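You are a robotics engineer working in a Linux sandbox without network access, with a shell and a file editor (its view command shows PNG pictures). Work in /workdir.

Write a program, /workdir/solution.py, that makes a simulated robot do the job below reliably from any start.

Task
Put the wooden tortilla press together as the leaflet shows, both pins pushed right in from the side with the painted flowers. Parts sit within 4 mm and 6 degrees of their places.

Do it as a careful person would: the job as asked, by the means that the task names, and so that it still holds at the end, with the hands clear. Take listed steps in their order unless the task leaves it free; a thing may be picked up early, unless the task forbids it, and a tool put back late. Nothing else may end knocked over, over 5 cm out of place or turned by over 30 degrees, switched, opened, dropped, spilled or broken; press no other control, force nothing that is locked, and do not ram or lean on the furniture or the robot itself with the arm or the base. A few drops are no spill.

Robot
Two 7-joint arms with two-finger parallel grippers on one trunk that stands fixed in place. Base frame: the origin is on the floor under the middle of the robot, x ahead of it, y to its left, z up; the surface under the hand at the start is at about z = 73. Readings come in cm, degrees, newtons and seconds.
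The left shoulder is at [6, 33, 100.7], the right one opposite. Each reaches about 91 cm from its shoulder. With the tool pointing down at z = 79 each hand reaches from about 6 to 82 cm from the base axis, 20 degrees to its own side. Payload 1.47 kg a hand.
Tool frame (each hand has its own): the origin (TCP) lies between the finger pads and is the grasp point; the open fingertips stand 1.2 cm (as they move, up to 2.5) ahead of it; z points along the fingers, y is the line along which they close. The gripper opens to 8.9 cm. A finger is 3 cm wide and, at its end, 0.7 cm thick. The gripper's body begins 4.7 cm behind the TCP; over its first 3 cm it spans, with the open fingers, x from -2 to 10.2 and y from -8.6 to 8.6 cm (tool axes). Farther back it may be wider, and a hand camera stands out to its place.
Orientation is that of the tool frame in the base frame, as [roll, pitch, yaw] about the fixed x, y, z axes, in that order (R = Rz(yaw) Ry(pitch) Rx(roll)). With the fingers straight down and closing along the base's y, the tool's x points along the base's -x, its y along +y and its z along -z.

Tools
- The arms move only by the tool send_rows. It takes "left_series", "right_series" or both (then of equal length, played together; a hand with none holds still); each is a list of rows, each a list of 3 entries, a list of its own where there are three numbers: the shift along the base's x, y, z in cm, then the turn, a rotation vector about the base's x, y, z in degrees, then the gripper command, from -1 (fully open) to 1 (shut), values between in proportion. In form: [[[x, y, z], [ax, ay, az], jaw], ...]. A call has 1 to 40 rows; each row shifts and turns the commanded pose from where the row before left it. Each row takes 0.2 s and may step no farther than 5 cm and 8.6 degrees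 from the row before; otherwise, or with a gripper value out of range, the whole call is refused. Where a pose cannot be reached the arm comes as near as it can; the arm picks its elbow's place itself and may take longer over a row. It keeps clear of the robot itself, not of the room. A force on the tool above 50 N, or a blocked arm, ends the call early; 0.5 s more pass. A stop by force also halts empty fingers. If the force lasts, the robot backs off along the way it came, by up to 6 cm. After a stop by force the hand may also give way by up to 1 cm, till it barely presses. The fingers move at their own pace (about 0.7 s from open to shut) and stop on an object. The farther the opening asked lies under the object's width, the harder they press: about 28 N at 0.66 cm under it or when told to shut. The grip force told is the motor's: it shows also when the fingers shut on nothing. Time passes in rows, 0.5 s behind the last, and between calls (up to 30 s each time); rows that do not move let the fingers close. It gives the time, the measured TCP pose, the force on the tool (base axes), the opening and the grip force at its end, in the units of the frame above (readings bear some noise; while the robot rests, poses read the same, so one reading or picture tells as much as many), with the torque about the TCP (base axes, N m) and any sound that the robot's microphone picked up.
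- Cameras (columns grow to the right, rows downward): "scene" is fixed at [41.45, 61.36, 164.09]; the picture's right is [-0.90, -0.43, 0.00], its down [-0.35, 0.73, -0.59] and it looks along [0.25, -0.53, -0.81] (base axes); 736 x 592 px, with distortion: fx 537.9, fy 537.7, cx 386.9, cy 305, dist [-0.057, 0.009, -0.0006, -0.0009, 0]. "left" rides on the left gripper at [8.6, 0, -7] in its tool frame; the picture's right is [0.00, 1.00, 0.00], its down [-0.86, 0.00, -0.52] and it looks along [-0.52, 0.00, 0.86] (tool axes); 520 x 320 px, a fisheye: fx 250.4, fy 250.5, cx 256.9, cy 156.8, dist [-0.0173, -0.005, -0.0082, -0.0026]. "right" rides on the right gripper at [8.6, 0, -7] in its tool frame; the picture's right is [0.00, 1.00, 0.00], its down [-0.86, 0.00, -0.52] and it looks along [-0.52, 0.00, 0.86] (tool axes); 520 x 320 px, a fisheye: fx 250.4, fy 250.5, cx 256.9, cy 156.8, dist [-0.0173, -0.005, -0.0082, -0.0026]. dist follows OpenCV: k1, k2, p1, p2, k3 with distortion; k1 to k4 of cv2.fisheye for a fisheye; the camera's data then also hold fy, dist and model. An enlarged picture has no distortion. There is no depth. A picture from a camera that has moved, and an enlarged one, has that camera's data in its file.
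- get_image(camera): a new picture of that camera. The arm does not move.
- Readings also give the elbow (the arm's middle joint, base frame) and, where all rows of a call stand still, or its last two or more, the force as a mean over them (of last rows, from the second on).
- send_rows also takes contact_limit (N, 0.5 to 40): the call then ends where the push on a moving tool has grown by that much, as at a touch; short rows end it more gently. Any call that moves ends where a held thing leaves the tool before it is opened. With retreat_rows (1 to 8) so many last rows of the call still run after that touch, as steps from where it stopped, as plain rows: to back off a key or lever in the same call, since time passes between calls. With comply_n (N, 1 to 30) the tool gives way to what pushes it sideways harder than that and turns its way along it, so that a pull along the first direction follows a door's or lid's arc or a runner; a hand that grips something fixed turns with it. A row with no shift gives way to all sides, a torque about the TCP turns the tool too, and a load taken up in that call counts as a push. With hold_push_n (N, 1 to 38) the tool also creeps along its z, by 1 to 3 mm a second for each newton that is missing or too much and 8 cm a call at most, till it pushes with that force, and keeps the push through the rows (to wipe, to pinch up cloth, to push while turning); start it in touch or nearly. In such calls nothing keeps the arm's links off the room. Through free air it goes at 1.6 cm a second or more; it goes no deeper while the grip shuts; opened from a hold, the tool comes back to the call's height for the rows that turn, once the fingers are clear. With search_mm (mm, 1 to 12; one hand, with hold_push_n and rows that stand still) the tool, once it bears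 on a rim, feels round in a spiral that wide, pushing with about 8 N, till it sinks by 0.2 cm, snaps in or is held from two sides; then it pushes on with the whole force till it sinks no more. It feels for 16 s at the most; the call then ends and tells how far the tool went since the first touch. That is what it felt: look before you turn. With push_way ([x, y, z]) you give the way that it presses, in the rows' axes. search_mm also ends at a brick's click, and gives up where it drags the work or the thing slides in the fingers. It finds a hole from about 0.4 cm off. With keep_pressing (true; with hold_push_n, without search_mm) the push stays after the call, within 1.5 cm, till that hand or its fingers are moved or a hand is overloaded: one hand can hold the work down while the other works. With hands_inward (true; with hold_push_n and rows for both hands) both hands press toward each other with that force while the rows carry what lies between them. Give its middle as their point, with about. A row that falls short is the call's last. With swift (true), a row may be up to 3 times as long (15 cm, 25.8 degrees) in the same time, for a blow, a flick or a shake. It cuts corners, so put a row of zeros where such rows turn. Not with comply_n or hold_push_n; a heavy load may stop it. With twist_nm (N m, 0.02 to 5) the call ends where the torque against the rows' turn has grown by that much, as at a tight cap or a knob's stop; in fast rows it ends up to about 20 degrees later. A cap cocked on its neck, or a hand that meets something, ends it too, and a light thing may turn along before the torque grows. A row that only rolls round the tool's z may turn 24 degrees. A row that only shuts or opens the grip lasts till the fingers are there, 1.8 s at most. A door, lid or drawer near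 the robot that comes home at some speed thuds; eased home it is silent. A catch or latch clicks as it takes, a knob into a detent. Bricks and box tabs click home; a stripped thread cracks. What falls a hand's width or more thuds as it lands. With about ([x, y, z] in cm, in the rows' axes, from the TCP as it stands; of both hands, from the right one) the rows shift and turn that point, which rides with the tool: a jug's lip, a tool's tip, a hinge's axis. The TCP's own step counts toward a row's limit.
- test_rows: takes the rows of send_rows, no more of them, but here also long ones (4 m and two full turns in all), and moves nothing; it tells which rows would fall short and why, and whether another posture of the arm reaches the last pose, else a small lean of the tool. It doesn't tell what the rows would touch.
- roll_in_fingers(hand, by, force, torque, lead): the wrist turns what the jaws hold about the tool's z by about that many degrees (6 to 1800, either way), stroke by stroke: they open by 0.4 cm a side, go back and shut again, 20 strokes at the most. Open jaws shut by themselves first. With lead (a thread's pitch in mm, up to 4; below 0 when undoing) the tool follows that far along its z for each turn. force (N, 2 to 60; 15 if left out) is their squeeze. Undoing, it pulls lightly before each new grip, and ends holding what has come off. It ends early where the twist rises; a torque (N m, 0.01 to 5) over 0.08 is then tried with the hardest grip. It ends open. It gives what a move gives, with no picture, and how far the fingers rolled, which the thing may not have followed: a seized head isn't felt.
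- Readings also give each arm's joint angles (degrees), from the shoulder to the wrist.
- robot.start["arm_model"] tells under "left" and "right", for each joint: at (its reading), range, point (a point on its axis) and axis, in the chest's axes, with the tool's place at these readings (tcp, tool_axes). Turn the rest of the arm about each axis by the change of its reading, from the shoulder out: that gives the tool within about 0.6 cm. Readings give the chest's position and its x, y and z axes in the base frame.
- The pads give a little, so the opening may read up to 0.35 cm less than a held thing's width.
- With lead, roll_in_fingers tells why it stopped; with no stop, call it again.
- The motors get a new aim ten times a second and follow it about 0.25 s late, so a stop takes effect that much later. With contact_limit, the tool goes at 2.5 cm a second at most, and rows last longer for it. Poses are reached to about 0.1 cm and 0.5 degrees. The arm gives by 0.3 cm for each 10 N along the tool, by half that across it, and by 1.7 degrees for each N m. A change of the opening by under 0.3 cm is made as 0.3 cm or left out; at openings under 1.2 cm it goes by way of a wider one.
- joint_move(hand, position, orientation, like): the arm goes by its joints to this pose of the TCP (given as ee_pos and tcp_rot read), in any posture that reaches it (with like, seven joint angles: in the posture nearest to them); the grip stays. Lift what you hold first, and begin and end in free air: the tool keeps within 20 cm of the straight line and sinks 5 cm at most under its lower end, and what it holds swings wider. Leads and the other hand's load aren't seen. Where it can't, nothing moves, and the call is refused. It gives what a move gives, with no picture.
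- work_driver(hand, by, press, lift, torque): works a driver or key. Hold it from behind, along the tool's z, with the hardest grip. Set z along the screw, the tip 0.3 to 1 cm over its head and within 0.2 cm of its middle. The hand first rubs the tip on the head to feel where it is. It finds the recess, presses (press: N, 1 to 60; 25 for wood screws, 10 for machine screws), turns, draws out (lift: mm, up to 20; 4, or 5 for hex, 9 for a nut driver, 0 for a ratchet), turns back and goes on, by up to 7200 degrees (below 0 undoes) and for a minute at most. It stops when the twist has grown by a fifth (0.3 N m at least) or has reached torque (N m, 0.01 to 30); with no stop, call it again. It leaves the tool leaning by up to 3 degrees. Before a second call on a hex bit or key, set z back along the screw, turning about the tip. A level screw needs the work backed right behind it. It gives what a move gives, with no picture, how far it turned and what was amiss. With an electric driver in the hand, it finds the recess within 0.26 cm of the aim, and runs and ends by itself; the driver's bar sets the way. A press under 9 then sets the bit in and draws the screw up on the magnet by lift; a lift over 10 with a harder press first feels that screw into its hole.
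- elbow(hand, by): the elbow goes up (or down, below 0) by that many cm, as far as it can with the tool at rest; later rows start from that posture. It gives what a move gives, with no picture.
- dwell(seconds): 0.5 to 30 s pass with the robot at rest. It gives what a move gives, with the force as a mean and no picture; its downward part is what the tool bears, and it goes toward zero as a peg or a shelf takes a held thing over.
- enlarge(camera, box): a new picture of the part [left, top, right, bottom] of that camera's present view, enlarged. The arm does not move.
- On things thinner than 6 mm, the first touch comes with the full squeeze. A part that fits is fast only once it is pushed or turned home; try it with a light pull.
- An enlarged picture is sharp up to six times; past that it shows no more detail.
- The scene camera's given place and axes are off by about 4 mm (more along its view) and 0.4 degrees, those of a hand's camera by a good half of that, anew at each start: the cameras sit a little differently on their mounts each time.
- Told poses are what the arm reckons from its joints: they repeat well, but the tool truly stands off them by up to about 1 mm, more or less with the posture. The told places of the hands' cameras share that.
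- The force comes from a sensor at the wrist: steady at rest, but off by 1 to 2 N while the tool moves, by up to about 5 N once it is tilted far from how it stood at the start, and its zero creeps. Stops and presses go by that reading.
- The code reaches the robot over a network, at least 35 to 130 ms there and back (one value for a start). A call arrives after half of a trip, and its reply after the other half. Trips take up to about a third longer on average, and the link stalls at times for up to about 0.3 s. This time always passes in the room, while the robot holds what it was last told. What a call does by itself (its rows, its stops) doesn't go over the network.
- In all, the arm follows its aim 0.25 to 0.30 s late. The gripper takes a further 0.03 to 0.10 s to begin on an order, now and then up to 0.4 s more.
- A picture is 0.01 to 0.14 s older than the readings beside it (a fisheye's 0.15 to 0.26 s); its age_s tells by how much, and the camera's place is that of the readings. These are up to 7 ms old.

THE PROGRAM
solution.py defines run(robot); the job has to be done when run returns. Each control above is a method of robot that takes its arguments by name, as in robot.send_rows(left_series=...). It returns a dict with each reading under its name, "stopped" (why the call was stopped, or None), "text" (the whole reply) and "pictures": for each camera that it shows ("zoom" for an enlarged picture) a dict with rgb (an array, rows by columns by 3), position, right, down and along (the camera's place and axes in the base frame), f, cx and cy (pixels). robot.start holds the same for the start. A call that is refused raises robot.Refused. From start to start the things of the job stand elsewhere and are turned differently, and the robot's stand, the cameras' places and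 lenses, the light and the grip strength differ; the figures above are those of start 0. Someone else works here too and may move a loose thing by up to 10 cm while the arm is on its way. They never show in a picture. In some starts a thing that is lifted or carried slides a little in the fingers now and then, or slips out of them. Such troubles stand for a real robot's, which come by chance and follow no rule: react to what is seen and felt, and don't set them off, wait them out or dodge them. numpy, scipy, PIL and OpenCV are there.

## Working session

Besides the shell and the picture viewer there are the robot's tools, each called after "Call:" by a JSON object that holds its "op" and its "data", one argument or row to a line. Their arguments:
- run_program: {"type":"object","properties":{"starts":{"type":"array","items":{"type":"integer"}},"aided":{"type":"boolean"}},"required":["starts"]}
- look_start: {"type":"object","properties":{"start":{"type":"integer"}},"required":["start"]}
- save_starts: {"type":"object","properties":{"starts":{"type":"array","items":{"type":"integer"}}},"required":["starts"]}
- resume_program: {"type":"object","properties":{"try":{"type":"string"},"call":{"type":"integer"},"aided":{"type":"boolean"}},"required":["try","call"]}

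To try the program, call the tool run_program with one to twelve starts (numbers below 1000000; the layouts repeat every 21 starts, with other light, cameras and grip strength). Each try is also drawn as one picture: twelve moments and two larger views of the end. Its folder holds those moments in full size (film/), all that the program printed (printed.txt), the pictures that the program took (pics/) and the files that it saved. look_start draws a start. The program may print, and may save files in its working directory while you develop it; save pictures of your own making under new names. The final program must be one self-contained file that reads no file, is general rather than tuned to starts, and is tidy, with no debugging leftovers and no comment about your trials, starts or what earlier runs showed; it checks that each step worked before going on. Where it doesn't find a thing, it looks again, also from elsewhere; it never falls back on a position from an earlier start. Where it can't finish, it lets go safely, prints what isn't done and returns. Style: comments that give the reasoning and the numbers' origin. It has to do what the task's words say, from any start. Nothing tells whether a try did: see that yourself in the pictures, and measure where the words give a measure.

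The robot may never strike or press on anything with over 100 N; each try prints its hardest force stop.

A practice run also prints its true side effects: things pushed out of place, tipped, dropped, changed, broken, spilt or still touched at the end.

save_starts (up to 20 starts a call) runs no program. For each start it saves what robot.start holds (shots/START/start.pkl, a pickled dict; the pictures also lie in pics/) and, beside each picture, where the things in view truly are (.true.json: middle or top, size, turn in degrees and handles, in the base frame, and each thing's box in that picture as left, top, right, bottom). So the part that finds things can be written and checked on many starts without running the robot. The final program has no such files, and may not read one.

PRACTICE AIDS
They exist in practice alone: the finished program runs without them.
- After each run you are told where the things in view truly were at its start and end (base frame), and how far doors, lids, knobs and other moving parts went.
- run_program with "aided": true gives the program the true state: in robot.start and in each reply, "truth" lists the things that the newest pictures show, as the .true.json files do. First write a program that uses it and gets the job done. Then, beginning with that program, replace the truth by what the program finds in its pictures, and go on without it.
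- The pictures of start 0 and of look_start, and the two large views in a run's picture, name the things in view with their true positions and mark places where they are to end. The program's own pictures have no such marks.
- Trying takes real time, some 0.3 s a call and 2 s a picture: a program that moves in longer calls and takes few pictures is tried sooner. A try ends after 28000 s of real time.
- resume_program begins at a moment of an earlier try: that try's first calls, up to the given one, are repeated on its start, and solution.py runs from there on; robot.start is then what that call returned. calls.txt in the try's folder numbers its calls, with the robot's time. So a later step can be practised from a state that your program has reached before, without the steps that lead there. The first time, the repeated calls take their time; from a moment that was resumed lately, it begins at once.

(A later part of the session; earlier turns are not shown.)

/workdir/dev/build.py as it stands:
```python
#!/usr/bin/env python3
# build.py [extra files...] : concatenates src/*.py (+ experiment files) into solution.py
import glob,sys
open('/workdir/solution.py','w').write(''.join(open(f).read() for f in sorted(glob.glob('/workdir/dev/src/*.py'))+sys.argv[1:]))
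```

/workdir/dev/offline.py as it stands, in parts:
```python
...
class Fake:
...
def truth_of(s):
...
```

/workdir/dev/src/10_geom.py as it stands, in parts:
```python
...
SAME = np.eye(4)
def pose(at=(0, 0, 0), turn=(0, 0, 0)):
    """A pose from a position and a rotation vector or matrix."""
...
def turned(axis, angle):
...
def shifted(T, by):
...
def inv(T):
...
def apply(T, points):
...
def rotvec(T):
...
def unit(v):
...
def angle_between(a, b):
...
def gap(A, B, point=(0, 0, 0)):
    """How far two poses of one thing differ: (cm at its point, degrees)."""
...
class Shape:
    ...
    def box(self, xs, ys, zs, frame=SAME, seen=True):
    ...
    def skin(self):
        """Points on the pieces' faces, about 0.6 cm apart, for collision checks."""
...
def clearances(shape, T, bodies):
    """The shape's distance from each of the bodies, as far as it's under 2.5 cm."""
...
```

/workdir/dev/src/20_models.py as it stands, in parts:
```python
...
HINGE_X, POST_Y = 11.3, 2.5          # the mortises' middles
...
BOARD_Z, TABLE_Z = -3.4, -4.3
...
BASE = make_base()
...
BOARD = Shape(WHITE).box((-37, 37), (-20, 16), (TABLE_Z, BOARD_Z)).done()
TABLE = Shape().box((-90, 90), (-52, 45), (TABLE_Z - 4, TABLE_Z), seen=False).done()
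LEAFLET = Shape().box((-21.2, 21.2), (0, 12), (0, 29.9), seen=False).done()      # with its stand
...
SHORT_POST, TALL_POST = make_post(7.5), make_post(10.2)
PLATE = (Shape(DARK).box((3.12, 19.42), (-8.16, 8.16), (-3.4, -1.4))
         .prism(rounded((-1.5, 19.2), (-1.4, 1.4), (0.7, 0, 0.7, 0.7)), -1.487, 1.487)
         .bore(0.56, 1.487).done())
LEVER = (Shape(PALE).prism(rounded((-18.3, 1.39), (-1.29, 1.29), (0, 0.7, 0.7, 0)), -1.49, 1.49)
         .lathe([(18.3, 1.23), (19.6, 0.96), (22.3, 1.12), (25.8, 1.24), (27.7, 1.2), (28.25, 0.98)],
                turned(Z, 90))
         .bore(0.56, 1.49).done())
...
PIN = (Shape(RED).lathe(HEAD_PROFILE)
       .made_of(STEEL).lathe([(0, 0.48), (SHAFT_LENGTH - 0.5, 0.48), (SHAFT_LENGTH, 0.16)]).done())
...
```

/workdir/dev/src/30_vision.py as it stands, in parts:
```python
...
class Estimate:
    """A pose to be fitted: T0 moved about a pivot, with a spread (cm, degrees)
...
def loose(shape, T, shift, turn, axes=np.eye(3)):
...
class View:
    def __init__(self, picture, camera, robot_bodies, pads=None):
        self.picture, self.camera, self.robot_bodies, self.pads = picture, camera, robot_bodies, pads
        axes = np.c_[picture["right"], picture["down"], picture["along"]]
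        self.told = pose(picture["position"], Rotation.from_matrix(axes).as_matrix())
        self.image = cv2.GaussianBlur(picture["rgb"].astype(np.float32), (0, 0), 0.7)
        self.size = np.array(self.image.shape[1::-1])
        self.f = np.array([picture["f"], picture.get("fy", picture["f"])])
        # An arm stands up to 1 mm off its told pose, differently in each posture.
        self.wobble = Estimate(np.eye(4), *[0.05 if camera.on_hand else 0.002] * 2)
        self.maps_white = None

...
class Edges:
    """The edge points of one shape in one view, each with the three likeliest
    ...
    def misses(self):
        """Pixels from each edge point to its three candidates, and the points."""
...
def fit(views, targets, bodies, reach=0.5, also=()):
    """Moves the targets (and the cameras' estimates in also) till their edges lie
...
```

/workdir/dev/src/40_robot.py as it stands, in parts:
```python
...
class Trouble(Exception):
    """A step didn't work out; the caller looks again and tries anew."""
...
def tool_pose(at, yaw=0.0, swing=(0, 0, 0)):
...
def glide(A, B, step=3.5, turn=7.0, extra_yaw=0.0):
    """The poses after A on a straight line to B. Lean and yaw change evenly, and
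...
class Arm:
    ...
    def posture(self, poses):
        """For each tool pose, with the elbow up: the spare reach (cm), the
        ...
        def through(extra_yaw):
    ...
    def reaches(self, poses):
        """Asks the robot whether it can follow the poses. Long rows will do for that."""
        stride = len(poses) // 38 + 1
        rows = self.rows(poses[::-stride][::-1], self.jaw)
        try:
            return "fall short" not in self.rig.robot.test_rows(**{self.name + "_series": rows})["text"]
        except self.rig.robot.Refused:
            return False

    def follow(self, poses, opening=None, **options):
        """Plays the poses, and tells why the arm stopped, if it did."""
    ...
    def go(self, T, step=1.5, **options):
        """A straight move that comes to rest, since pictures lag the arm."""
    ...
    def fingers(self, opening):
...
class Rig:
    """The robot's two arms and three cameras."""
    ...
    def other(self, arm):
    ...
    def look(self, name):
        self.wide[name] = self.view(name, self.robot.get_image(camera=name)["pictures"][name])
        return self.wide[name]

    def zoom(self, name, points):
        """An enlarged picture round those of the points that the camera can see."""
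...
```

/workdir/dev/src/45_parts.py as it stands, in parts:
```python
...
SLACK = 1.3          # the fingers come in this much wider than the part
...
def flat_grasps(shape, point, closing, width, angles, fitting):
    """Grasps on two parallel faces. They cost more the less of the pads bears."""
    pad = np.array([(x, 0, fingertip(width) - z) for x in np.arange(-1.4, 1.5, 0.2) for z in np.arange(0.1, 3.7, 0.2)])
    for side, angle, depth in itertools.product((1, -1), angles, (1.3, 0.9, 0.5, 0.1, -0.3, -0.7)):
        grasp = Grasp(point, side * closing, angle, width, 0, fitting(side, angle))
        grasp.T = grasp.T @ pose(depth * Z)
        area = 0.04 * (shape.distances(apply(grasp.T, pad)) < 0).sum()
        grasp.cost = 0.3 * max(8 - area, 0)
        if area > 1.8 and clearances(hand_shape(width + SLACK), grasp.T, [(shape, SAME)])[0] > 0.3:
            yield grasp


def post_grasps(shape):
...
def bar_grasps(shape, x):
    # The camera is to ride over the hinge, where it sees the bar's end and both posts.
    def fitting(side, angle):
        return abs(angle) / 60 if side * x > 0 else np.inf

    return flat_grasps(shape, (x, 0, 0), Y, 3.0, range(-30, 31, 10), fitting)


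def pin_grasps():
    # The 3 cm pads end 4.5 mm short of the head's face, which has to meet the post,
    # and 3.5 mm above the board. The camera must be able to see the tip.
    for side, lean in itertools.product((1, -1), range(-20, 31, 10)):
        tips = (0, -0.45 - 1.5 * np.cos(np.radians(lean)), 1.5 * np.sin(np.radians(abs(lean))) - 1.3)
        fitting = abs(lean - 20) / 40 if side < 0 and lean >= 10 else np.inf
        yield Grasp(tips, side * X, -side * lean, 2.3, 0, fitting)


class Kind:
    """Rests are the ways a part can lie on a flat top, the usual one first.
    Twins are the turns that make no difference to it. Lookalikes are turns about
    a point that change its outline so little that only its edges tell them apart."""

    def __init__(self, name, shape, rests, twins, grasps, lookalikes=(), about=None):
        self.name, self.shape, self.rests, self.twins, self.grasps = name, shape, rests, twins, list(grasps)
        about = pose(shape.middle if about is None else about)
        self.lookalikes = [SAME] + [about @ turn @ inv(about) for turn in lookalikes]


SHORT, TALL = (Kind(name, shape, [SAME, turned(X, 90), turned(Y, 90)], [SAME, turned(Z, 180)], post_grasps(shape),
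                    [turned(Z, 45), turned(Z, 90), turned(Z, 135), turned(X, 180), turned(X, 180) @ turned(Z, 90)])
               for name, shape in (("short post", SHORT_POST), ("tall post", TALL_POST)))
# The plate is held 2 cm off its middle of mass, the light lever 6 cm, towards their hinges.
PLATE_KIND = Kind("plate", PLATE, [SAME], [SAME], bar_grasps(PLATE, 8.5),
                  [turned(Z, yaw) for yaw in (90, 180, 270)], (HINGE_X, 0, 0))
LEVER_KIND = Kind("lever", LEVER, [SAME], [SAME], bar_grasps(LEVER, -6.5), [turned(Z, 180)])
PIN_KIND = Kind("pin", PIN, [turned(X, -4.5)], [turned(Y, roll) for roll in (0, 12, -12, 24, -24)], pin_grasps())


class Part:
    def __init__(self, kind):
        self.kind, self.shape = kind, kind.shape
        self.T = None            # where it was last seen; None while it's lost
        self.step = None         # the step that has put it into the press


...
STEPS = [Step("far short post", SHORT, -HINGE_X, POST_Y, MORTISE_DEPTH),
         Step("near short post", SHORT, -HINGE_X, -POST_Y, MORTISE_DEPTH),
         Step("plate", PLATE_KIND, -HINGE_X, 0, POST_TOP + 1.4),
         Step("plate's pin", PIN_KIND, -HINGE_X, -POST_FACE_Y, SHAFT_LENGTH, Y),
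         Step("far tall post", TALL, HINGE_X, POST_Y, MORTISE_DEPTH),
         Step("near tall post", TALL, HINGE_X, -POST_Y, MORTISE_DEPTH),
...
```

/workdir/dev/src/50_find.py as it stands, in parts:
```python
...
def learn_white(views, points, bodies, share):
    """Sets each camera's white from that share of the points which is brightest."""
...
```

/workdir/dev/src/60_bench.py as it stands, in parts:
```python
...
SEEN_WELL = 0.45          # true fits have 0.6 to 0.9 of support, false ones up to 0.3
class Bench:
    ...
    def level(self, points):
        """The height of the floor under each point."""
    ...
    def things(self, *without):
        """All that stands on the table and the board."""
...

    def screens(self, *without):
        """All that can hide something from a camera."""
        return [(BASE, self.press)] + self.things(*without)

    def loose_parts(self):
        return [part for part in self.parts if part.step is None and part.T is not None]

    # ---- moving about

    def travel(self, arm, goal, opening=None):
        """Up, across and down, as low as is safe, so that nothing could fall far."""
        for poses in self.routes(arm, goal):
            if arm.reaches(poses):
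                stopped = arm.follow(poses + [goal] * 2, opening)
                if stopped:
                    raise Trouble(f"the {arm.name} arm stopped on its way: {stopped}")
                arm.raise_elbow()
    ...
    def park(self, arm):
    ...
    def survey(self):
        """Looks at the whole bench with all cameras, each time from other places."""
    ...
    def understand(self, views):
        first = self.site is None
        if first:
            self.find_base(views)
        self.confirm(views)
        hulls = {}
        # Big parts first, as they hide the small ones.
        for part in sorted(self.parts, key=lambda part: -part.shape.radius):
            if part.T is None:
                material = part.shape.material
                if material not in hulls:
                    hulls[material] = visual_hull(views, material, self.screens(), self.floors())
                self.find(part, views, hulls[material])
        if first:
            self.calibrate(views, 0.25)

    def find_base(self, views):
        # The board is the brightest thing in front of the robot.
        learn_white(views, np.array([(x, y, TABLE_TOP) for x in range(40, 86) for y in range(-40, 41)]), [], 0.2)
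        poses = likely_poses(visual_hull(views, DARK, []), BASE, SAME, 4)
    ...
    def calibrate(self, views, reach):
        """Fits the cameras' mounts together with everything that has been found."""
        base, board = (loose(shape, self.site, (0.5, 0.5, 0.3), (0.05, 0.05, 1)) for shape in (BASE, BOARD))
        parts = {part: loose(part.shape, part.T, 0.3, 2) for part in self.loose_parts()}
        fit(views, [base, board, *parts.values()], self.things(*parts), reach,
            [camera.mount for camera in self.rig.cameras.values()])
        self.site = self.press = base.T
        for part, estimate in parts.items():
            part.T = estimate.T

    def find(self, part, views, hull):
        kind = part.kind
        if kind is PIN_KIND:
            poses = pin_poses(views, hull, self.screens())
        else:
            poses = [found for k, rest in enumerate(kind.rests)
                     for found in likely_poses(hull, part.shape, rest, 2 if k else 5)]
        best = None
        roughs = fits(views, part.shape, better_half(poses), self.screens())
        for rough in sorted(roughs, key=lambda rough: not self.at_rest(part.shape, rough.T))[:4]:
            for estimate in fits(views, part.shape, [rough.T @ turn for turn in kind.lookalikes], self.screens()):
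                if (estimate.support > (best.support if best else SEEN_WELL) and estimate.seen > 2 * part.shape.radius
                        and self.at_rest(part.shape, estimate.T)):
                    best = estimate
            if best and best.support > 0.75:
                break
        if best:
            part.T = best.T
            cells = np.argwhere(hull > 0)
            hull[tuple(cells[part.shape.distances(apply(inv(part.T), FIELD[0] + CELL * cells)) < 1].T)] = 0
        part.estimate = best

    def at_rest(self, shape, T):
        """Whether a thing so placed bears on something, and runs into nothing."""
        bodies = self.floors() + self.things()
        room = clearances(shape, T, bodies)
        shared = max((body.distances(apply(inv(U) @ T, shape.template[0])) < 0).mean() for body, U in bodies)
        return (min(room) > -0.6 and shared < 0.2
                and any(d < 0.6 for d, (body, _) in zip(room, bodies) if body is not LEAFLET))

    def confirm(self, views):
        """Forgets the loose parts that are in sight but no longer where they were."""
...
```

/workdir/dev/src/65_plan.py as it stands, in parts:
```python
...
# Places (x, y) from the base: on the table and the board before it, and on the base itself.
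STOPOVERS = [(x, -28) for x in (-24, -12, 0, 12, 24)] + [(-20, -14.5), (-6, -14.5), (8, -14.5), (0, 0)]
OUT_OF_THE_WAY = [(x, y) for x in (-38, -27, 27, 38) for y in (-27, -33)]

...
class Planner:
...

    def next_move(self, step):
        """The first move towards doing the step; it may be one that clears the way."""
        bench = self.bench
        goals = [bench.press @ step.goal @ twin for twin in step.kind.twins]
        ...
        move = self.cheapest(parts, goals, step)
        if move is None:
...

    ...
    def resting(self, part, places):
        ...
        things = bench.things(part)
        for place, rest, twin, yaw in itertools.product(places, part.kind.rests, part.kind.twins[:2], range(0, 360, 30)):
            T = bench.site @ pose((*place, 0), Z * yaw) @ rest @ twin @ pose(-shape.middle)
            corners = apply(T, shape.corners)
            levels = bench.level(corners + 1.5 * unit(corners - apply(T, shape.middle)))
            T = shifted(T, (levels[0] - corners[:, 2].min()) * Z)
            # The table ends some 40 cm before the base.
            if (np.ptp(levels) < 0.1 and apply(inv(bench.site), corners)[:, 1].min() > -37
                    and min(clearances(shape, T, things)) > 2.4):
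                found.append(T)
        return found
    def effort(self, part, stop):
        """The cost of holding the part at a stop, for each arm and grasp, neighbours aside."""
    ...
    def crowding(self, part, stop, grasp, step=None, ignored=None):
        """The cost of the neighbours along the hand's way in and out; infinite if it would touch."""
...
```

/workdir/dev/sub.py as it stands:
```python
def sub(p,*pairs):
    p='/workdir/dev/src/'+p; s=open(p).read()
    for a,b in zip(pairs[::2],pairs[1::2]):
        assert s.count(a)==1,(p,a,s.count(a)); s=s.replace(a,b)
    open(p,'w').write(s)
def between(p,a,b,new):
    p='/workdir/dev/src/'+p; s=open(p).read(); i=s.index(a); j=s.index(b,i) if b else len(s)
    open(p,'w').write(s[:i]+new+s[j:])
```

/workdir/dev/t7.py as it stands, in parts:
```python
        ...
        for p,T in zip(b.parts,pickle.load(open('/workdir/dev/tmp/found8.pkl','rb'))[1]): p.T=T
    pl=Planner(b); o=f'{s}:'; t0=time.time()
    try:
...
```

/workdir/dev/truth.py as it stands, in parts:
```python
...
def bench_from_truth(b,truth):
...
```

View /workdir/dev/g.png

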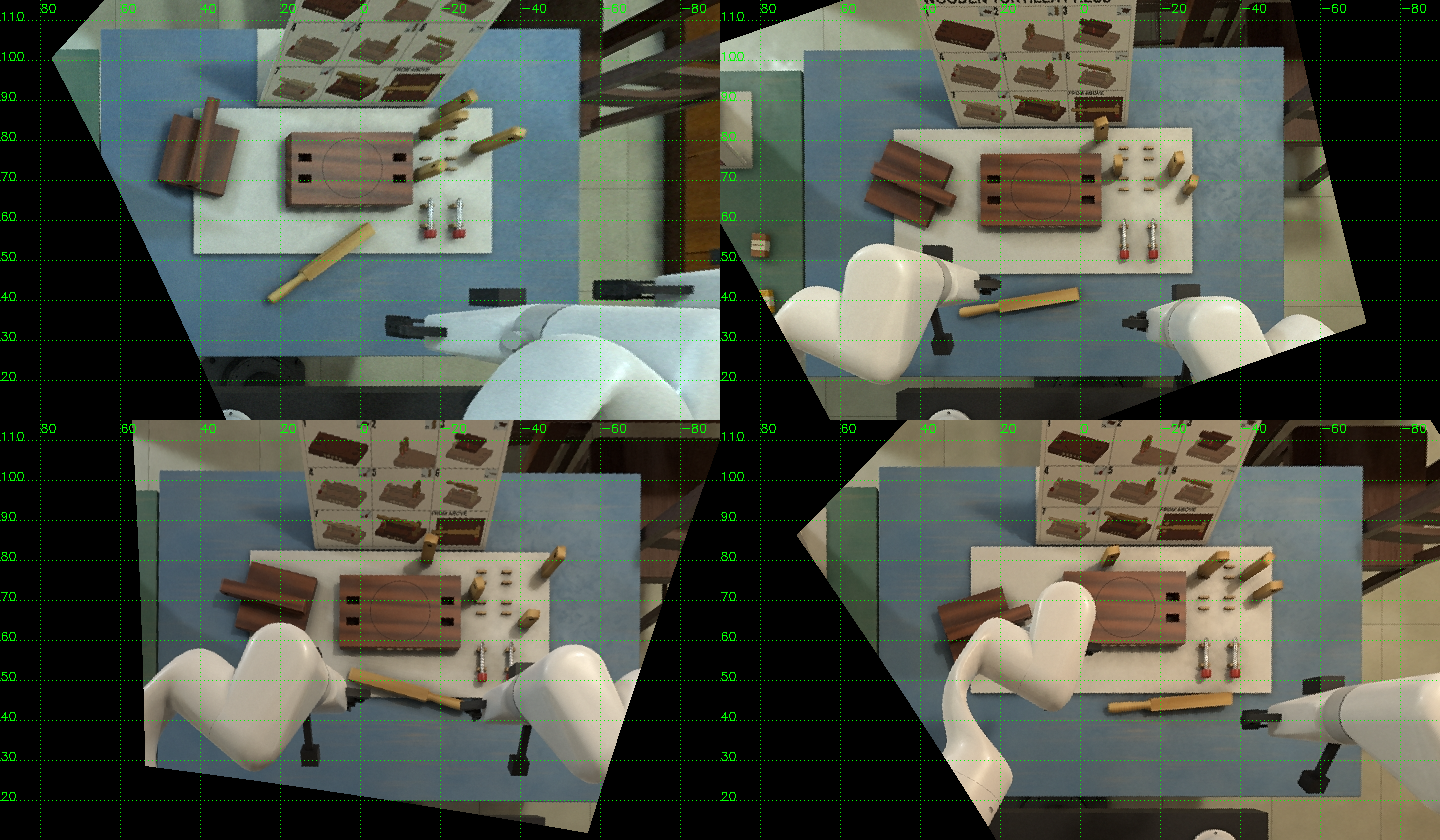

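```bash
cd /workdir && export OMP_NUM_THREADS=1 OPENBLAS_NUM_THREADS=1 && cat > /tmp/e.py <<'EOF'
exec(open('/workdir/dev/sub.py').read())
sub('20_models.py','box((-90, 90), (-52, 45),','box((-60, 60), (-45, 37),')
sub('45_parts.py','(1.3, 0.9, 0.5, 0.1, -0.3, -0.7)','np.arange(1.3, -0.6, -0.25)','area > 1.8','area > 1.3',
'3.0, range(-30, 31, 10), fitting)','3.0, range(-30, 31, 5), fitting)',
'''range(-20, 31, 10)):''','''range(-20, 31, 5)):''',
'''fitting = abs(lean - 20) / 40 if side < 0 and lean >= 10 else np.inf''','''fitting = abs(lean - 20) / 25 + 0.5 * (side > 0) if lean >= 0 else np.inf''')
sub('65_plan.py','''STOPOVERS = [(x, -28) for x in (-24, -12, 0, 12, 24)] + [(-20, -14.5), (-6, -14.5), (8, -14.5), (0, 0)]
OUT_OF_THE_WAY = [(x, y) for x in (-38, -27, 27, 38) for y in (-27, -33)]''',
'''STOPOVERS = [(x, -31) for x in (-24, -12, 0, 12, 24)] + [(-26, -9), (-20, -14.5), (-6, -14.5), (8, -14.5), (0, 0)]
OUT_OF_THE_WAY = [(x, y) for x in (-38, -27, 27, 38) for y in (-25, -31)]''',
'''            levels = bench.level(corners + 1.5 * unit(corners - apply(T, shape.middle)))
            T = shifted(T, (levels[0] - corners[:, 2].min()) * Z)
            # The table ends some 40 cm before the base.
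            if (np.ptp(levels) < 0.1 and apply(inv(bench.site), corners)[:, 1].min() > -37
                    and min(clearances(shape, T, things)) > 2.4):
''','''            levels = bench.level(corners + 1.5 * unit(corners - apply(T, shape.middle)))
            T = shifted(T, (levels[0] - corners[:, 2].min()) * Z)
            if np.ptp(levels) < 0.1 and min(clearances(shape, T, things)) > 2.4:
''')
EOF
python3 /tmp/e.py
(python3 dev/t7.py 0 1 2 4 8 > dev/tmp/a.txt 2>&1 & python3 dev/t7.py 9 12 13 15 16 18 > dev/tmp/b.txt 2>&1; wait); cat dev/tmp/a.txt dev/tmp/b.txt
```

```text
{'short post': 732, 'tall post': 732, 'plate': 146, 'lever': 201, 'pin': 22} 4385
0: sh L1.9 w2 t20/20; sh>(40,29) R5.6 w2 t30/30; sh L0.3 w2 t10/10; pl>(40,2) L3.9 w3 t10/10; pl L0.8 w3 t5/5; pi L1.0 w2 t15/15; ta R1.7 w3 t10/10; ta R1.7 w3 t20/20; le R2.9 w3 t15/15; pi L1.0 w2 t20/20; 3s
1: sh>(40,29) R3.1 w2 t10/10; sh L0.4 w2 t10/10; sh R3.8 w3 t30/30; pl L0.8 w3 t5/5; pi L1.0 w2 t15/15; ta R1.7 w3 t10/10; ta R4.2 w3 t30/30; le L2.5 w3 t25/25; pi L1.0 w2 t20/20; 7s
2: sh L1.5 w2 t30/30; sh>(35,-2) R3.1 w2 t10/10; sh L0.3 w2 t10/10; pl L0.2 w3 t0/0; pi L1.1 w2 t10/10; ta R0.8 w2 t10/10; ta R2.9 w3 t20/20; le L0.7 w3 t0/0; pi L1.0 w2 t15/15; 3s
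4: sh R1.5 w2 t20/20; sh R1.3 w3 t10/10; pl L0.6 w3 t5/5; pi L1.0 w2 t15/15; ta R0.1 w2 t10/10; ta R0.3 w2 t10/10; le R0.6 w3 t0/0; pi R1.9 w2 t0/0; 1s
8: sh R2.1 w3 t20/20; TROUBLE there is no way to take the short post 8s
{'short post': 732, 'tall post': 732, 'plate': 146, 'lever': 201, 'pin': 22} 4385
9: sh R1.3 w2 t20/20; sh R0.4 w2 t10/10; pl L0.6 w3 t5/5; pi L1.0 w2 t15/15; ta R0.7 w2 t20/20; ta R1.4 w3 t10/10; le R0.5 w3 t0/0; pi R1.9 w2 t0/0; 0s
12: sh>(35,17) R2.6 w2 t0/0; sh L0.1 w2 t10/10; sh R2.3 w3 t20/20; pl L0.2 w3 t0/0; pi L1.1 w2 t10/10; ta R0.1 w2 t10/10; ta R1.7 w2 t30/30; le L1.0 w3 t5/5; pi L1.0 w2 t15/15; 4s
13: sh R1.3 w2 t20/20; sh R0.4 w2 t10/10; pl L0.6 w3 t5/5; pi L1.0 w2 t15/15; ta R0.1 w2 t10/10; ta R1.1 w2 t20/20; le R0.9 w3 t0/0; pi R1.9 w2 t0/0; 0s
15: sh R0.7 w2 t20/20; sh R0.3 w2 t10/10; pl L1.2 w3 t15/15; pi R1.8 w2 t0/0; ta R0.4 w2 t10/10; ta R2.2 w3 t20/20; le R0.5 w3 t0/0; pi R1.9 w2 t0/0; 0s
16: sh R3.5 w3 t40/40; sh R2.6 w3 t20/20; pl L1.5 w3 t15/15; pi L1.0 w2 t15/15; ta R1.2 w2 t20/20; ta R0.3 w2 t10/10; le R2.4 w3 t20/20; pi R1.8 w2 t5/5; 5s
18: sh R0.7 w2 t20/20; sh R1.7 w3 t20/20; pl L1.2 w3 t15/15; pi R1.8 w2 t0/0; ta R0.1 w2 t10/10; ta R1.2 w2 t10/10; le R1.3 w3 t0/0; pi R1.9 w2 t0/0; 1s
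```

```bash
cd /workdir && export OMP_NUM_THREADS=1 OPENBLAS_NUM_THREADS=1 && cat > /tmp/d.py <<'EOF'
exec(open('/workdir/dev/offline.py').read()); exec(open('/workdir/dev/truth.py').read())
def get(s):
    start=pickle.load(open(f'/workdir/shots/{s}/start.pkl','rb'))
    rig=Rig(Fake(start)); b=Bench(rig); bench_from_truth(b,truth_of(s)); return rig,b,Planner(b)
rig,b,pl=get(8)
for p,T in zip(b.parts,pickle.load(open('/workdir/dev/tmp/found8.pkl','rb'))[1]): p.T=T
p=b.parts[1]; print(p.T, apply(p.T,p.shape.corners).min(0))
e=pl.effort(p,p.T); n=len(p.kind.grasps)
for k in np.flatnonzero(np.isfinite(e)):
    g=p.kind.grasps[k%n]; T=p.T@g.T
    print(k//n,e[k],g.width,T[:3,3],T[:3,2],T[:3,0],pl.crowding(p,p.T,g),[pl.crowding(p,p.T,g,None,o) for o in b.parts[4:6]])
for g in p.kind.grasps:
    T=p.T@g.T
    if T[0,2]>.3 and T[2,2]<-.6 and g.width==3: print(T[:3,3],T[:3,2],(p.T[2]@g.outline).min().round(2),np.ravel(rig.right.posture([T])),np.ravel(rig.right.posture([shifted(T,7*Z)])))
EOF
python3 /tmp/d.py | head -60
```

```text
[[  0.1   -0.03   0.99  89.93]
 [  0.99  -0.06  -0.11 -35.24]
 [  0.07   1.     0.03  73.73]
 [  0.     0.     0.     1.  ]] [ 83.91 -36.86  72.61]
[ 87.18 -35.01  74.67] [ 0.53  0.   -0.85] 71.64 [   2.48   22.66 -176.17] [   3.1    27.36 -175.86]
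[ 87.05 -35.01  74.88] [ 0.53  0.   -0.85] 71.86 [   2.64   22.37 -176.2 ] [   3.24   27.2  -175.87]
[ 86.91 -35.01  75.09] [ 0.53  0.   -0.85] 72.07 [   2.8    22.1  -176.23] [   3.38   27.04 -175.89]
[ 86.78 -35.01  75.31] [ 0.53  0.   -0.85] 72.28 [   2.96   21.84 -176.25] [   3.51   26.89 -175.9 ]
[ 86.65 -35.01  75.52] [ 0.53  0.   -0.85] 72.49 [   3.12   21.6  -176.28] [   3.65   26.76 -175.91]
[ 86.52 -35.01  75.73] [ 0.53  0.   -0.85] 72.71 [   3.27   21.37 -176.3 ] [   3.78   26.63 -175.93]
[ 86.39 -35.01  75.95] [ 0.53  0.   -0.85] 72.92 [   3.43   21.15 -176.33] [   3.92   26.51 -175.94]
[ 86.26 -35.01  76.16] [ 0.53  0.   -0.85] 73.13 [   3.59   20.94 -176.35] [   4.05   26.4  -175.95]
[ 87.02 -34.99  74.55] [ 0.66 -0.02 -0.75] 71.17 [  4.43   4.14 172.68] [   5.67    7.94 -172.85]
[ 86.85 -34.98  74.74] [ 0.66 -0.02 -0.75] 71.35 [  4.5    4.38 167.37] [   5.85    7.75 -172.86]
[ 86.68 -34.98  74.92] [ 0.66 -0.02 -0.75] 71.54 [  4.51   4.85 163.12] [   6.03    7.57 -172.87]
[ 86.52 -34.97  75.11] [ 0.66 -0.02 -0.75] 71.73 [  4.51   5.35 160.57] [   6.21    7.39 -172.88]
[ 86.35 -34.97  75.3 ] [ 0.66 -0.02 -0.75] 71.91 [  4.56   5.63 159.04] [   6.4     7.23 -172.9 ]
[ 86.19 -34.96  75.48] [ 0.66 -0.02 -0.75] 72.1 [  4.66   5.71 157.81] [   6.58    7.06 -172.92]
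[ 86.02 -34.96  75.67] [ 0.66 -0.02 -0.75] 72.29 [  4.78   5.74 156.68] [   6.76    6.91 -172.95]
[ 85.85 -34.95  75.86] [ 0.66 -0.02 -0.75] 72.47 [  4.89   5.81 155.67] [   6.94    6.76 -172.99]
[ 87.18 -35.01  74.67] [ 0.53  0.   -0.85] 71.64 [ 2.48 22.66  3.83] [ 3.1  27.36  4.14]
[ 87.05 -35.01  74.88] [ 0.53  0.   -0.85] 71.86 [ 2.64 22.37  3.8 ] [ 3.24 27.2   4.13]
[ 86.91 -35.01  75.09] [ 0.53  0.   -0.85] 72.07 [ 2.8  22.1   3.77] [ 3.38 27.04  4.11]
[ 86.78 -35.01  75.31] [ 0.53  0.   -0.85] 72.28 [ 2.96 21.84  3.75] [ 3.51 26.89  4.1 ]
[ 86.65 -35.01  75.52] [ 0.53  0.   -0.85] 72.49 [ 3.12 21.6   3.72] [ 3.65 26.76  4.09]
[ 86.52 -35.01  75.73] [ 0.53  0.   -0.85] 72.71 [ 3.27 21.37  3.7 ] [ 3.78 26.63  4.07]
[ 86.39 -35.01  75.95] [ 0.53  0.   -0.85] 72.92 [ 3.43 21.15  3.67] [ 3.92 26.51  4.06]
[ 86.26 -35.01  76.16] [ 0.53  0.   -0.85] 73.13 [ 3.59 20.94  3.65] [ 4.05 26.4   4.05]
[ 87.02 -34.99  74.55] [ 0.66 -0.02 -0.75] 71.57 [ 4.43  4.14 -7.32] [5.67 7.94 7.15]
[ 86.85 -34.98  74.74] [ 0.66 -0.02 -0.75] 71.76 [  4.5    4.38 -12.63] [5.85 7.75 7.14]
[ 86.68 -34.98  74.92] [ 0.66 -0.02 -0.75] 71.94 [  4.51   4.85 -16.88] [6.03 7.57 7.13]
[ 86.52 -34.97  75.11] [ 0.66 -0.02 -0.75] 72.13 [  4.51   5.35 -19.43] [6.21 7.39 7.12]
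[ 86.35 -34.97  75.3 ] [ 0.66 -0.02 -0.75] 72.32 [  4.56   5.63 -20.96] [6.4  7.23 7.1 ]
[ 86.19 -34.96  75.48] [ 0.66 -0.02 -0.75] 72.5 [  4.66   5.71 -22.19] [6.58 7.06 7.08]
[ 86.02 -34.96  75.67] [ 0.66 -0.02 -0.75] 72.69 [  4.78   5.74 -23.32] [6.76 6.91 7.05]
[ 85.85 -34.95  75.86] [ 0.66 -0.02 -0.75] 72.88 [  4.89   5.81 -24.33] [6.94 6.76 7.01]
```

```bash
cd /workdir && export OMP_NUM_THREADS=1 OPENBLAS_NUM_THREADS=1 && cat > /tmp/e.py <<'EOF'
exec(open('/workdir/dev/sub.py').read())
between('45_parts.py','class Kind:','class Part:','''class Kind:
    """Rests are the ways a part can lie on a flat top, the usual one first.
    Twins are the turns that make no difference to it. Lookalikes are turns about
    a point that change its outline so little that only its edges tell them apart."""

    def __init__(self, name, shape, rests, twins, grasps, lookalikes=(), about=None):
        self.name, self.shape, self.rests, self.twins, self.grasps = name, shape, rests, twins, list(grasps)
        about = pose(shape.middle if about is None else about)
        self.lookalikes = [SAME] + [about @ turn @ inv(about) for turn in lookalikes]


SHORT, TALL = (Kind(name, shape, [SAME, turned(X, 90), turned(Y, 90), turned(X, -90), turned(Y, -90)],
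                    [SAME, turned(Z, 180)], post_grasps(shape),
                    [turned(Z, 45), turned(Z, 90), turned(Z, 135), turned(X, 180), turned(X, 180) @ turned(Z, 90)])
               for name, shape in (("short post", SHORT_POST), ("tall post", TALL_POST)))
# The plate is held 2 cm off its middle of mass, the light lever 6 cm, towards their hinges.
PLATE_KIND = Kind("plate", PLATE, [SAME], [SAME], bar_grasps(PLATE, 8.5),
                  [turned(Z, yaw) for yaw in (90, 180, 270)], (HINGE_X, 0, 0))
LEVER_KIND = Kind("lever", LEVER, [SAME], [SAME], bar_grasps(LEVER, -6.5), [turned(Z, 180)])
# A pin lies with its tip down, or level on its rests with 5.5 mm of air under its head.
PIN_KIND = Kind("pin", PIN, [turned(X, -4.5), pose(0.55 * Z)],
                [turned(Y, roll) for roll in (0, 12, -12, 24, -24)], pin_grasps())


''')
sub('65_plan.py','''        for place, rest, twin, yaw in itertools.product(places, part.kind.rests, part.kind.twins[:2], range(0, 360, 30)):
            T = bench.site @ pose((*place, 0), Z * yaw) @ rest @ twin @ pose(-shape.middle)
''','''        for place, rest, yaw in itertools.product(places, part.kind.rests, range(0, 360, 30)):
            T = bench.site @ pose((*place, 0), Z * yaw) @ rest @ pose(-shape.middle)
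''','if np.ptp(levels) < 0.1 and min(','if np.ptp(levels) < 0.1 and not rest[2, 3] and min(')
sub('60_bench.py','enumerate(kind.rests)','enumerate(kind.rests[:3])',
'''            self.calibrate(views, 0.25)

''','''            self.calibrate(views, 0.25)
        for part in self.loose_parts():
            self.settle(part)

''',
'''    def at_rest(self''','''    def settle(self, part):
        """Lays a part's pose flat if it's nearly so, since a fit is weakest in height and tilt."""
        corners, middle = apply(part.T, part.shape.corners), apply(part.T, part.shape.middle)
        level, least = self.level([middle])[0], 0.6
        for rest in part.kind.rests:
            up = part.T[:3, :3] @ rest[2, :3]
            change = pose(middle, unit(np.cross(up, Z)) * angle_between(up, Z)) @ pose(-middle)
            change[2, 3] += level + rest[2, 3] - apply(change, corners)[:, 2].min()
            moved = np.linalg.norm(apply(change, corners) - corners, axis=1).max()
            if moved < least:
                least, flat = moved, change @ part.T
        if least < 0.6:
            part.T = flat

    def at_rest(self''')
EOF
python3 /tmp/e.py
sed -i 's/^    pl=Planner(b); o=/    for p in b.parts: b.settle(p)\n    pl=Planner(b); o=/' dev/t7.py
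python3 dev/t7.py 8 0
```

```text
{'short post': 732, 'tall post': 732, 'plate': 146, 'lever': 201, 'pin': 22} 4385
8: sh R2.1 w3 t20/20; ta>(41,27) R0.1 w2 t10/10; sh>(33,12) R13.1 w3 t30/30; sh>(35,12) R7.3 w3 t40/50; sh L0.3 w2 t10/10; pl L0.2 w3 t0/0; pi L1.1 w2 t15/15; ta R0.1 w2 t10/10; ta R1.9 w2 t20/20; le R0.5 w3 t0/0; pi L1.5 w2 t20/20; 12s
0: sh L1.9 w2 t20/20; sh>(40,29) R5.6 w2 t30/30; sh L0.3 w2 t10/10; pl>(40,2) L3.9 w3 t10/10; pl L0.8 w3 t5/5; pi L1.0 w2 t15/15; ta R1.7 w3 t10/10; ta R1.7 w3 t20/20; le R2.9 w3 t15/15; pi L1.0 w2 t20/20; 2s
```

```bash
cd /workdir && export OMP_NUM_THREADS=1 OPENBLAS_NUM_THREADS=1 && cat > dev/src/70_job.py <<'EOF'


# --------------------------------------------------------------------------
# The job
# --------------------------------------------------------------------------

TOUCH = 6.0               # N; well over the 1 to 2 N that the sensor is off in motion


class Job:
    def __init__(self, robot):
        self.rig = Rig(robot)
        self.bench = Bench(self.rig)
        self.planner = Planner(self.bench)

    def do(self, step):
        while not any(part.step is step for part in self.bench.parts):
            move = self.planner.next_move(step)
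            self.bench.park(self.rig.other(move.arm))
            if self.pick(move):
                self.install(move) if move.step else self.put_down(move)

    def pick(self, move):
        """Takes the part, unless a closer look calls for a new plan."""
        bench, arm, part, grasp = self.bench, move.arm, move.part, move.grasp
        planned = part.T
        bench.travel(arm, shifted(part.T @ grasp.T, HOVER * Z), grasp.width + SLACK)
        view = self.rig.look(arm.name)
        bench.confirm([view, self.rig.look("scene")])
        if any(other.T is None for other in bench.parts):
            raise Trouble("a part has been moved")
        estimate = loose(part.shape, part.T, (0.3, 0.3, 0.08), (1, 1, 5))
        fit([view], [estimate], bench.screens(part), 0.4)
        if estimate.support < SEEN_WELL:
            part.T = None
            raise Trouble(f"the {part.kind.name} isn't where it was")
        part.T = estimate.T
        bench.settle(part)
        if gap(planned @ grasp.T, part.T @ grasp.T)[0] > 0.6:
            return False
        tool = part.T @ grasp.T
        arm.go(shifted(tool, (HOVER - 1) * Z))
        if arm.go(tool, contact_limit=TOUCH):
            raise Trouble(f"the fingers touched something on their way to the {part.kind.name}")
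        arm.fingers(0)
        arm.load, arm.grip = part, inv(grasp.T)
        self.check_hold(move)
        arm.go(shifted(tool, (HOVER - 3) * Z))
        self.check_hold(move)
        self.measure(arm)
        return True

    def check_hold(self, move):
        # The pads give by up to 0.35 cm.
        if not -0.5 < move.arm.opening - move.grasp.width < 0.25:
            raise Trouble(f"the {move.part.kind.name} isn't in the fingers as it should be")

    def measure(self, arm, step=None):
        """Fits the held part and, for a step, the press, in the same pictures: their
        distance then owes nothing to how the cameras or the arm really stand."""
        bench, rig, part = self.bench, self.rig, arm.load
        # The pads centre and square the part; it can only slide and turn between them.
        held = Estimate(arm.T @ arm.grip, (0.3, 0.03, 0.3), (0.6, 4, 0.6), apply(inv(arm.grip), Z),
                        arm.T[:3, :3], part.shape)
        base = loose(BASE, bench.press, (0.3, 0.3, 0.08), (0.1, 0.1, 1))
        near = apply(held.T, part.shape.skin[np.linalg.norm(part.shape.skin, axis=1) < 9])
        if step:
            near = np.vstack([near, apply(bench.press @ step.goal, [(x, y, z) for x in (-3, 3) for y in (-4, 4)
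                                                                    for z in (-step.goal[2, 3], 2)])])
        scene = rig.zoom("scene", np.vstack([near, apply(held.T, part.shape.corners)]))
        views = [rig.look(arm.name), rig.zoom(arm.name, near), scene]
        fit(views, [held, base] if step else [held], bench.things(part) if step else bench.screens(part), 0.5, [scene.wobble])
        if step:
            bench.move_press(base.T)
            posts = {post: loose(post.shape, post.T, (0.06, 0.06, 0.03), 1) for post in bench.hinge(step)}
            if posts:
                fit(views, [held, *posts.values()], bench.screens(part, *posts), 0.15, [scene.wobble])
            for post, estimate in posts.items():
                post.T = estimate.T
        arm.grip = inv(arm.T) @ held.T
        return held, base, views

    def put_down(self, move):
        arm = move.arm
        self.bench.travel(arm, shifted(move.to @ inv(arm.grip), 3 * Z))
        self.measure(arm)
        arm.go(shifted(move.to @ inv(arm.grip), -0.3 * Z), step=0.3, contact_limit=4)
        self.let_go(move)
        self.bench.settle(move.part)

    def let_go(self, move, back=0 * Z):
        arm = move.arm
        move.part.T = arm.T @ arm.grip
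        arm.load = None
        arm.fingers(move.grasp.width + SLACK)
        arm.follow(glide(arm.T, shifted(arm.T, back), 1) + glide(shifted(arm.T, back), shifted(arm.T, back + HOVER * Z), 1.5))

    def install(self, move):
        bench, arm, step = self.bench, move.arm, move.step
        way, place = bench.press[:3, :3] @ step.way, inv(bench.press) @ move.to

        def tool(back):
            play = [(inv(bench.press) @ post.T - post.step.goal)[:3, 3] for post in bench.hinge(step)]
            goal = bench.press @ shifted(place, np.mean(play, 0) * [1, 1, 0] if play else 0 * Z)
            return shifted(goal @ inv(arm.grip), -back * way)

        bench.travel(arm, shifted(tool(step.stroke + 2), (2 + 2 * way[2]) * 2 * Z))
        self.measure(arm, step)
        arm.go(tool(step.stroke + 2))
        arm.go(tool(step.stroke + 0.7), step=0.5)
        self.measure(arm, step)
        arm.go(tool(step.stroke + 2))
        arm.go(tool(step.stroke + 0.7), step=0.5)
        self.measure(arm, step)
        arm.go(tool(-0.2), step=0.3, contact_limit=12)
        self.measure(arm, step)
        left = (tool(0) - arm.T)[:3, 3] @ way
        if left > 0.3:
            raise Trouble(f"the {step.text} stopped {left:.2f} short")
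        self.let_go(move, -way * [1, 1, 0])
        move.part.step = step


def run(robot):
    job = Job(robot)
    job.bench.survey()
    for step in STEPS:
        job.do(step)
    for arm in job.rig.arms:
        job.bench.park(arm)
EOF
cat > /tmp/e.py <<'EOF'
exec(open('/workdir/dev/sub.py').read())
sub('60_bench.py','''    # ---- moving about
''','''    def hinge(self, step):
        """The posts that a step's part goes between or through."""
        return [part for part in self.parts if part.kind in (SHORT, TALL) and step.kind not in (SHORT, TALL)
                and part.step and part.step.goal[0, 3] == step.goal[0, 3]]

    def move_press(self, T):
        for part in self.parts:
            if part.step:
                part.T = T @ inv(self.press) @ part.T
        self.press = T

    # ---- moving about
''')
sub('30_vision.py','''        # An arm stands up to 1 mm off its told pose, differently in each posture.
        self.wobble = Estimate(np.eye(4), *[0.05 if camera.on_hand else 0.002] * 2)
''','''        # An arm stands up to 1 mm off its told pose; to the arm, it's the fixed camera that does.
        self.wobble = Estimate(SAME, 0.12, 0.002)
''')
EOF
python3 /tmp/e.py
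cat > dev/dbg.py <<'EOF'


# ======================= DEV ONLY =======================
import pickle, time, traceback
np.set_printoptions(precision=2,suppress=True,linewidth=200)
LOG=open('log.txt','w'); NPIC=[0]
def log(*a): print(*a,file=LOG,flush=True)
def draw(view,bodies,hide,scale=1):
    im=cv2.resize(view.picture['rgb'][:,:,::-1],None,fx=scale,fy=scale,interpolation=cv2.INTER_CUBIC)
    for shape,T in bodies:
        if len(shape.points):
            e=Edges(view,loose(shape,T,1,1),hide,0.05)
            if not e.count: continue
            good=((np.abs(e.misses()[0])<np.hypot(0.05*e.scale,.9)[:,None])*e.weight).max(1)>.15
            for u,g in zip(e.pixels,good): cv2.circle(im,(int((u[0]+.5)*scale),int((u[1]+.5)*scale)),0,(0,255,0) if g else (255,0,255),-1)
    return im
def sheet(views,bodies,name):
    ims=[draw(v,bodies,bodies) for v in views]; h=max(i.shape[0] for i in ims)
    NPIC[0]+=1; f=f'd{NPIC[0]:03d}_{name}.jpg'
    cv2.imwrite(f,np.hstack([np.pad(i,((0,h-i.shape[0]),(0,0),(0,0))) for i in ims]),[1,93]); return f
def p6(T): return np.r_[T[:3,3],rotvec(T)]
class Spy:
    def __init__(s,r): s.r=r; s.start=r.start; s.Refused=r.Refused; s.n=0; s.truth={}
    def __getattr__(s,name):
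        def call(**k):
            s.n+=1; r=getattr(s.r,name)(**k)
            if r.get('truth'): s.truth=r['truth']
            if name not in('get_image','enlarge','test_rows'):
                h=k.get('hand') or ('left' if 'left_series' in k else 'right'); rows=k.get(h+'_series',[])
                o={a:b for a,b in k.items() if 'series' not in a}
                extra=[l for l in r['text'].split('\n') if not l.startswith(('left_','right_','time','chest'))]
                log(f"   #{s.n} t{r['time']:.0f} {name} {h[0]} n{len(rows)} {o} at",np.array(r[h+'_ee_pos']),'F',np.array(r[h+'_ft_force']),'M',np.array(r[h+'_moment']),'w',r[h+'_gripper_width'],'J',np.array(r[h+'_joint angles']).round().astype(int),'STOP' if r['stopped'] else '',' | '.join(extra)[:300])
            elif name=='test_rows' and 'fall short' in r['text']: log('   test_rows:',r['text'][:300])
            return r
        return call
def wrap_method(cls,name,after=None,before=None):
    f=getattr(cls,name)
    def g(self,*a,**k):
        if before: before(self,*a,**k)
        r=f(self,*a,**k)
        if after: after(self,r,*a,**k)
        return r
    setattr(cls,name,g)
CUR={}
def after_plan(self,m,step):
    CUR['move']=m
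    log(f"== {step.text}: {m.part.kind.name} {m.arm.name} cost {m.cost-REGRASP:.1f} w{m.grasp.width} from",m.part.T[:3,3],'to',m.to[:3,3],'final' if m.step else 'stopover','tilt %.0f'%angle_between((m.part.T@m.grasp.T)[:3,2],-Z))
wrap_method(Planner,'next_move',after_plan)
def after_measure(self,r,arm,step=None):
    held,base,views=r; b=self.bench; m=CUR['move']
    f=sheet(views,b.screens(),'meas')
    o=[f"  meas {f} sup {held.support:.2f} seen {held.seen:.0f} slip",p6(arm.grip@m.grasp.T),'spread',held.spread]
    if step: o+=[f"\n       base {base.support:.2f}",base.x,'off',p6(inv(b.press@step.goal)@held.T@(turned(Z,180) if (inv(b.press)@held.T)[0,0]<0 else SAME)),'scene',views[-1].wobble.x[:3]]+[p6(inv(b.press@p.step.goal)@p.T@(turned(Z,180) if (inv(b.press)@p.T)[0,0]<0 else SAME)) for p in b.hinge(step)]
    log(*o)
wrap_method(Job,'measure',after_measure)
wrap_method(Bench,'confirm',lambda self,r,views: log('  confirm',sheet(views[-2:],self.screens(),'conf'),[(p.kind.name[:2],round(float(p.estimate.support),2),int(p.estimate.seen)) for p in self.parts if p.step is None and hasattr(p,'estimate') and p.estimate]))
_run=run
def run(robot):
    t0=time.process_time()
    try: _run(Spy(robot))
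    except Exception as e:
        log(traceback.format_exc()); print('EXC',repr(e))
    log('cpu',time.process_time()-t0)
EOF
cat > dev/x_truth.py <<'EOF'
def _survey(self):
    b=self; spy=b.rig.robot
    truth=[t for t in spy.start['truth']]
    bench_from_truth(b,truth)
    for p in b.parts: b.settle(p)
    views=list(b.rig.wide.values())
    b.park(b.rig.left)
    for arm in b.rig.arms[::-1]:
        b.travel(arm,tool_pose((52,14*arm.side,97),20*arm.side)); views.append(b.rig.look(arm.name)); b.park(arm)
    views.append(b.rig.look('scene')); views=views[3:]
    board=[(x,y,BOARD_Z) for x in range(-34,35) for y in range(-18,15)]
    learn_white(views,apply(b.site,board),b.screens(),0.5)
    b.calibrate(views,0.5)
    for p in b.parts: b.settle(p)
Bench.survey=_survey
EOF
python3 dev/build.py dev/dbg.py dev/truth.py dev/x_truth.py; python3 - <<'EOF'
import pickle
s=pickle.load(open('/workdir/runs/007_start3/survey.pkl','rb'))[0]
print(type(s.get('truth')), str(s.get('truth'))[:700])
EOF
```

```text
<class 'list'> [{'name': 'short post', 'centre': [65.2, -18.0, 77.6], 'size': [3.0, 1.8, 7.5], 'yaw': -172.0, 'tilt': 0, 'foot_top_z': [73.9, 81.4]}, {'name': 'short post', 'centre': [72.2, -35.3, 77.6], 'size': [3.0, 1.8, 7.5], 'yaw': -37.0, 'tilt': 0, 'foot_top_z': [73.9, 81.4]}, {'name': 'tall post', 'centre': [65.7, -33.7, 79.0], 'size': [3.0, 1.8, 10.2], 'yaw': -112.0, 'tilt': 0, 'foot_top_z': [73.9, 84.1]}, {'name': 'tall post', 'centre': [71.1, -19.7, 79.0], 'size': [3.0, 1.8, 10.2], 'yaw': -14.0, 'tilt': 0, 'foot_top_z': [73.9, 84.1]}, {'name': 'wooden press plate', 'centre': [65.9, 26.3, 76.3], 'size': [21.0, 16.4, 4.8], 'yaw': 0.0, 'tilt': 0, 'foot_top_z': [73.9, 78.7]}, {'name': 'wooden press le
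```

Call:
{"op": "run_program", "data": {
  "starts": [3],
  "aided": true
}}

```text
start 3: the program ran to its end; ended at 54 s after 46 calls; force stops 0; side effects: wood press hinge post1 is still touched; picture: runs/008_start3/film.png
truly, at the start (base frame, cm): short post middle [65.2, -18.0, 77.6], turned -172.0 degrees; short post middle [72.2, -35.3, 77.6], turned -37.0 degrees; tall post middle [65.7, -33.7, 79.0], turned -112.0 degrees; tall post middle [71.1, -19.7, 79.0], turned -14.0 degrees; wooden press plate middle [65.9, 26.3, 76.3], turned 0.0 degrees; wooden press lever middle [41.4, -1.9, 74.3], turned 99.0 degrees; press pin middle [54.1, -20.3, 75.6], turned -90.0 degrees; press pin middle [54.1, -27.3, 75.6], turned -90.0 degrees; wooden press base middle [65.7, -0.2, 75.6], turned -90.0 degrees; press board middle [63.7, -0.2, 74.3], turned -90.0 degrees
truly, at the end (base frame, cm): short post middle [68.2, 11.1, 80.8], turned -90.0 degrees; short post middle [72.2, -35.3, 77.6], turned -37.0 degrees; tall post middle [65.7, -33.7, 79.0], turned -112.0 degrees; tall post middle [71.1, -19.7, 79.0], turned -14.0 degrees; wooden press plate middle [65.9, 26.3, 76.3], turned 0.0 degrees; wooden press lever middle [41.4, -1.9, 74.3], turned 99.0 degrees; press pin middle [54.1, -20.3, 75.6], turned -90.0 degrees; press pin middle [54.1, -27.3, 75.6], turned -90.0 degrees; wooden press base middle [65.7, -0.2, 75.6], turned -90.0 degrees; press board middle [63.7, -0.2, 74.3], turned -90.0 degrees; tortilla press leaflet middle [92.0, -0.2, 86.3], turned -90.0 degrees; coconut bar middle [39.0, 69.1, 73.9], turned -175.0 degrees; pink gift box right inner wall middle [42.0, 76.8, 73.1], turned to 0.0 degrees (shut 90.0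, open 0.0)
truly, parts that move: pink gift box right inner wall turns from 90 (shut) to 0 (open) degrees: 0 at the start, 0 to 0 on the way, 0 at the end
EXC Trouble('the far short post stopped 2.31 short')
```

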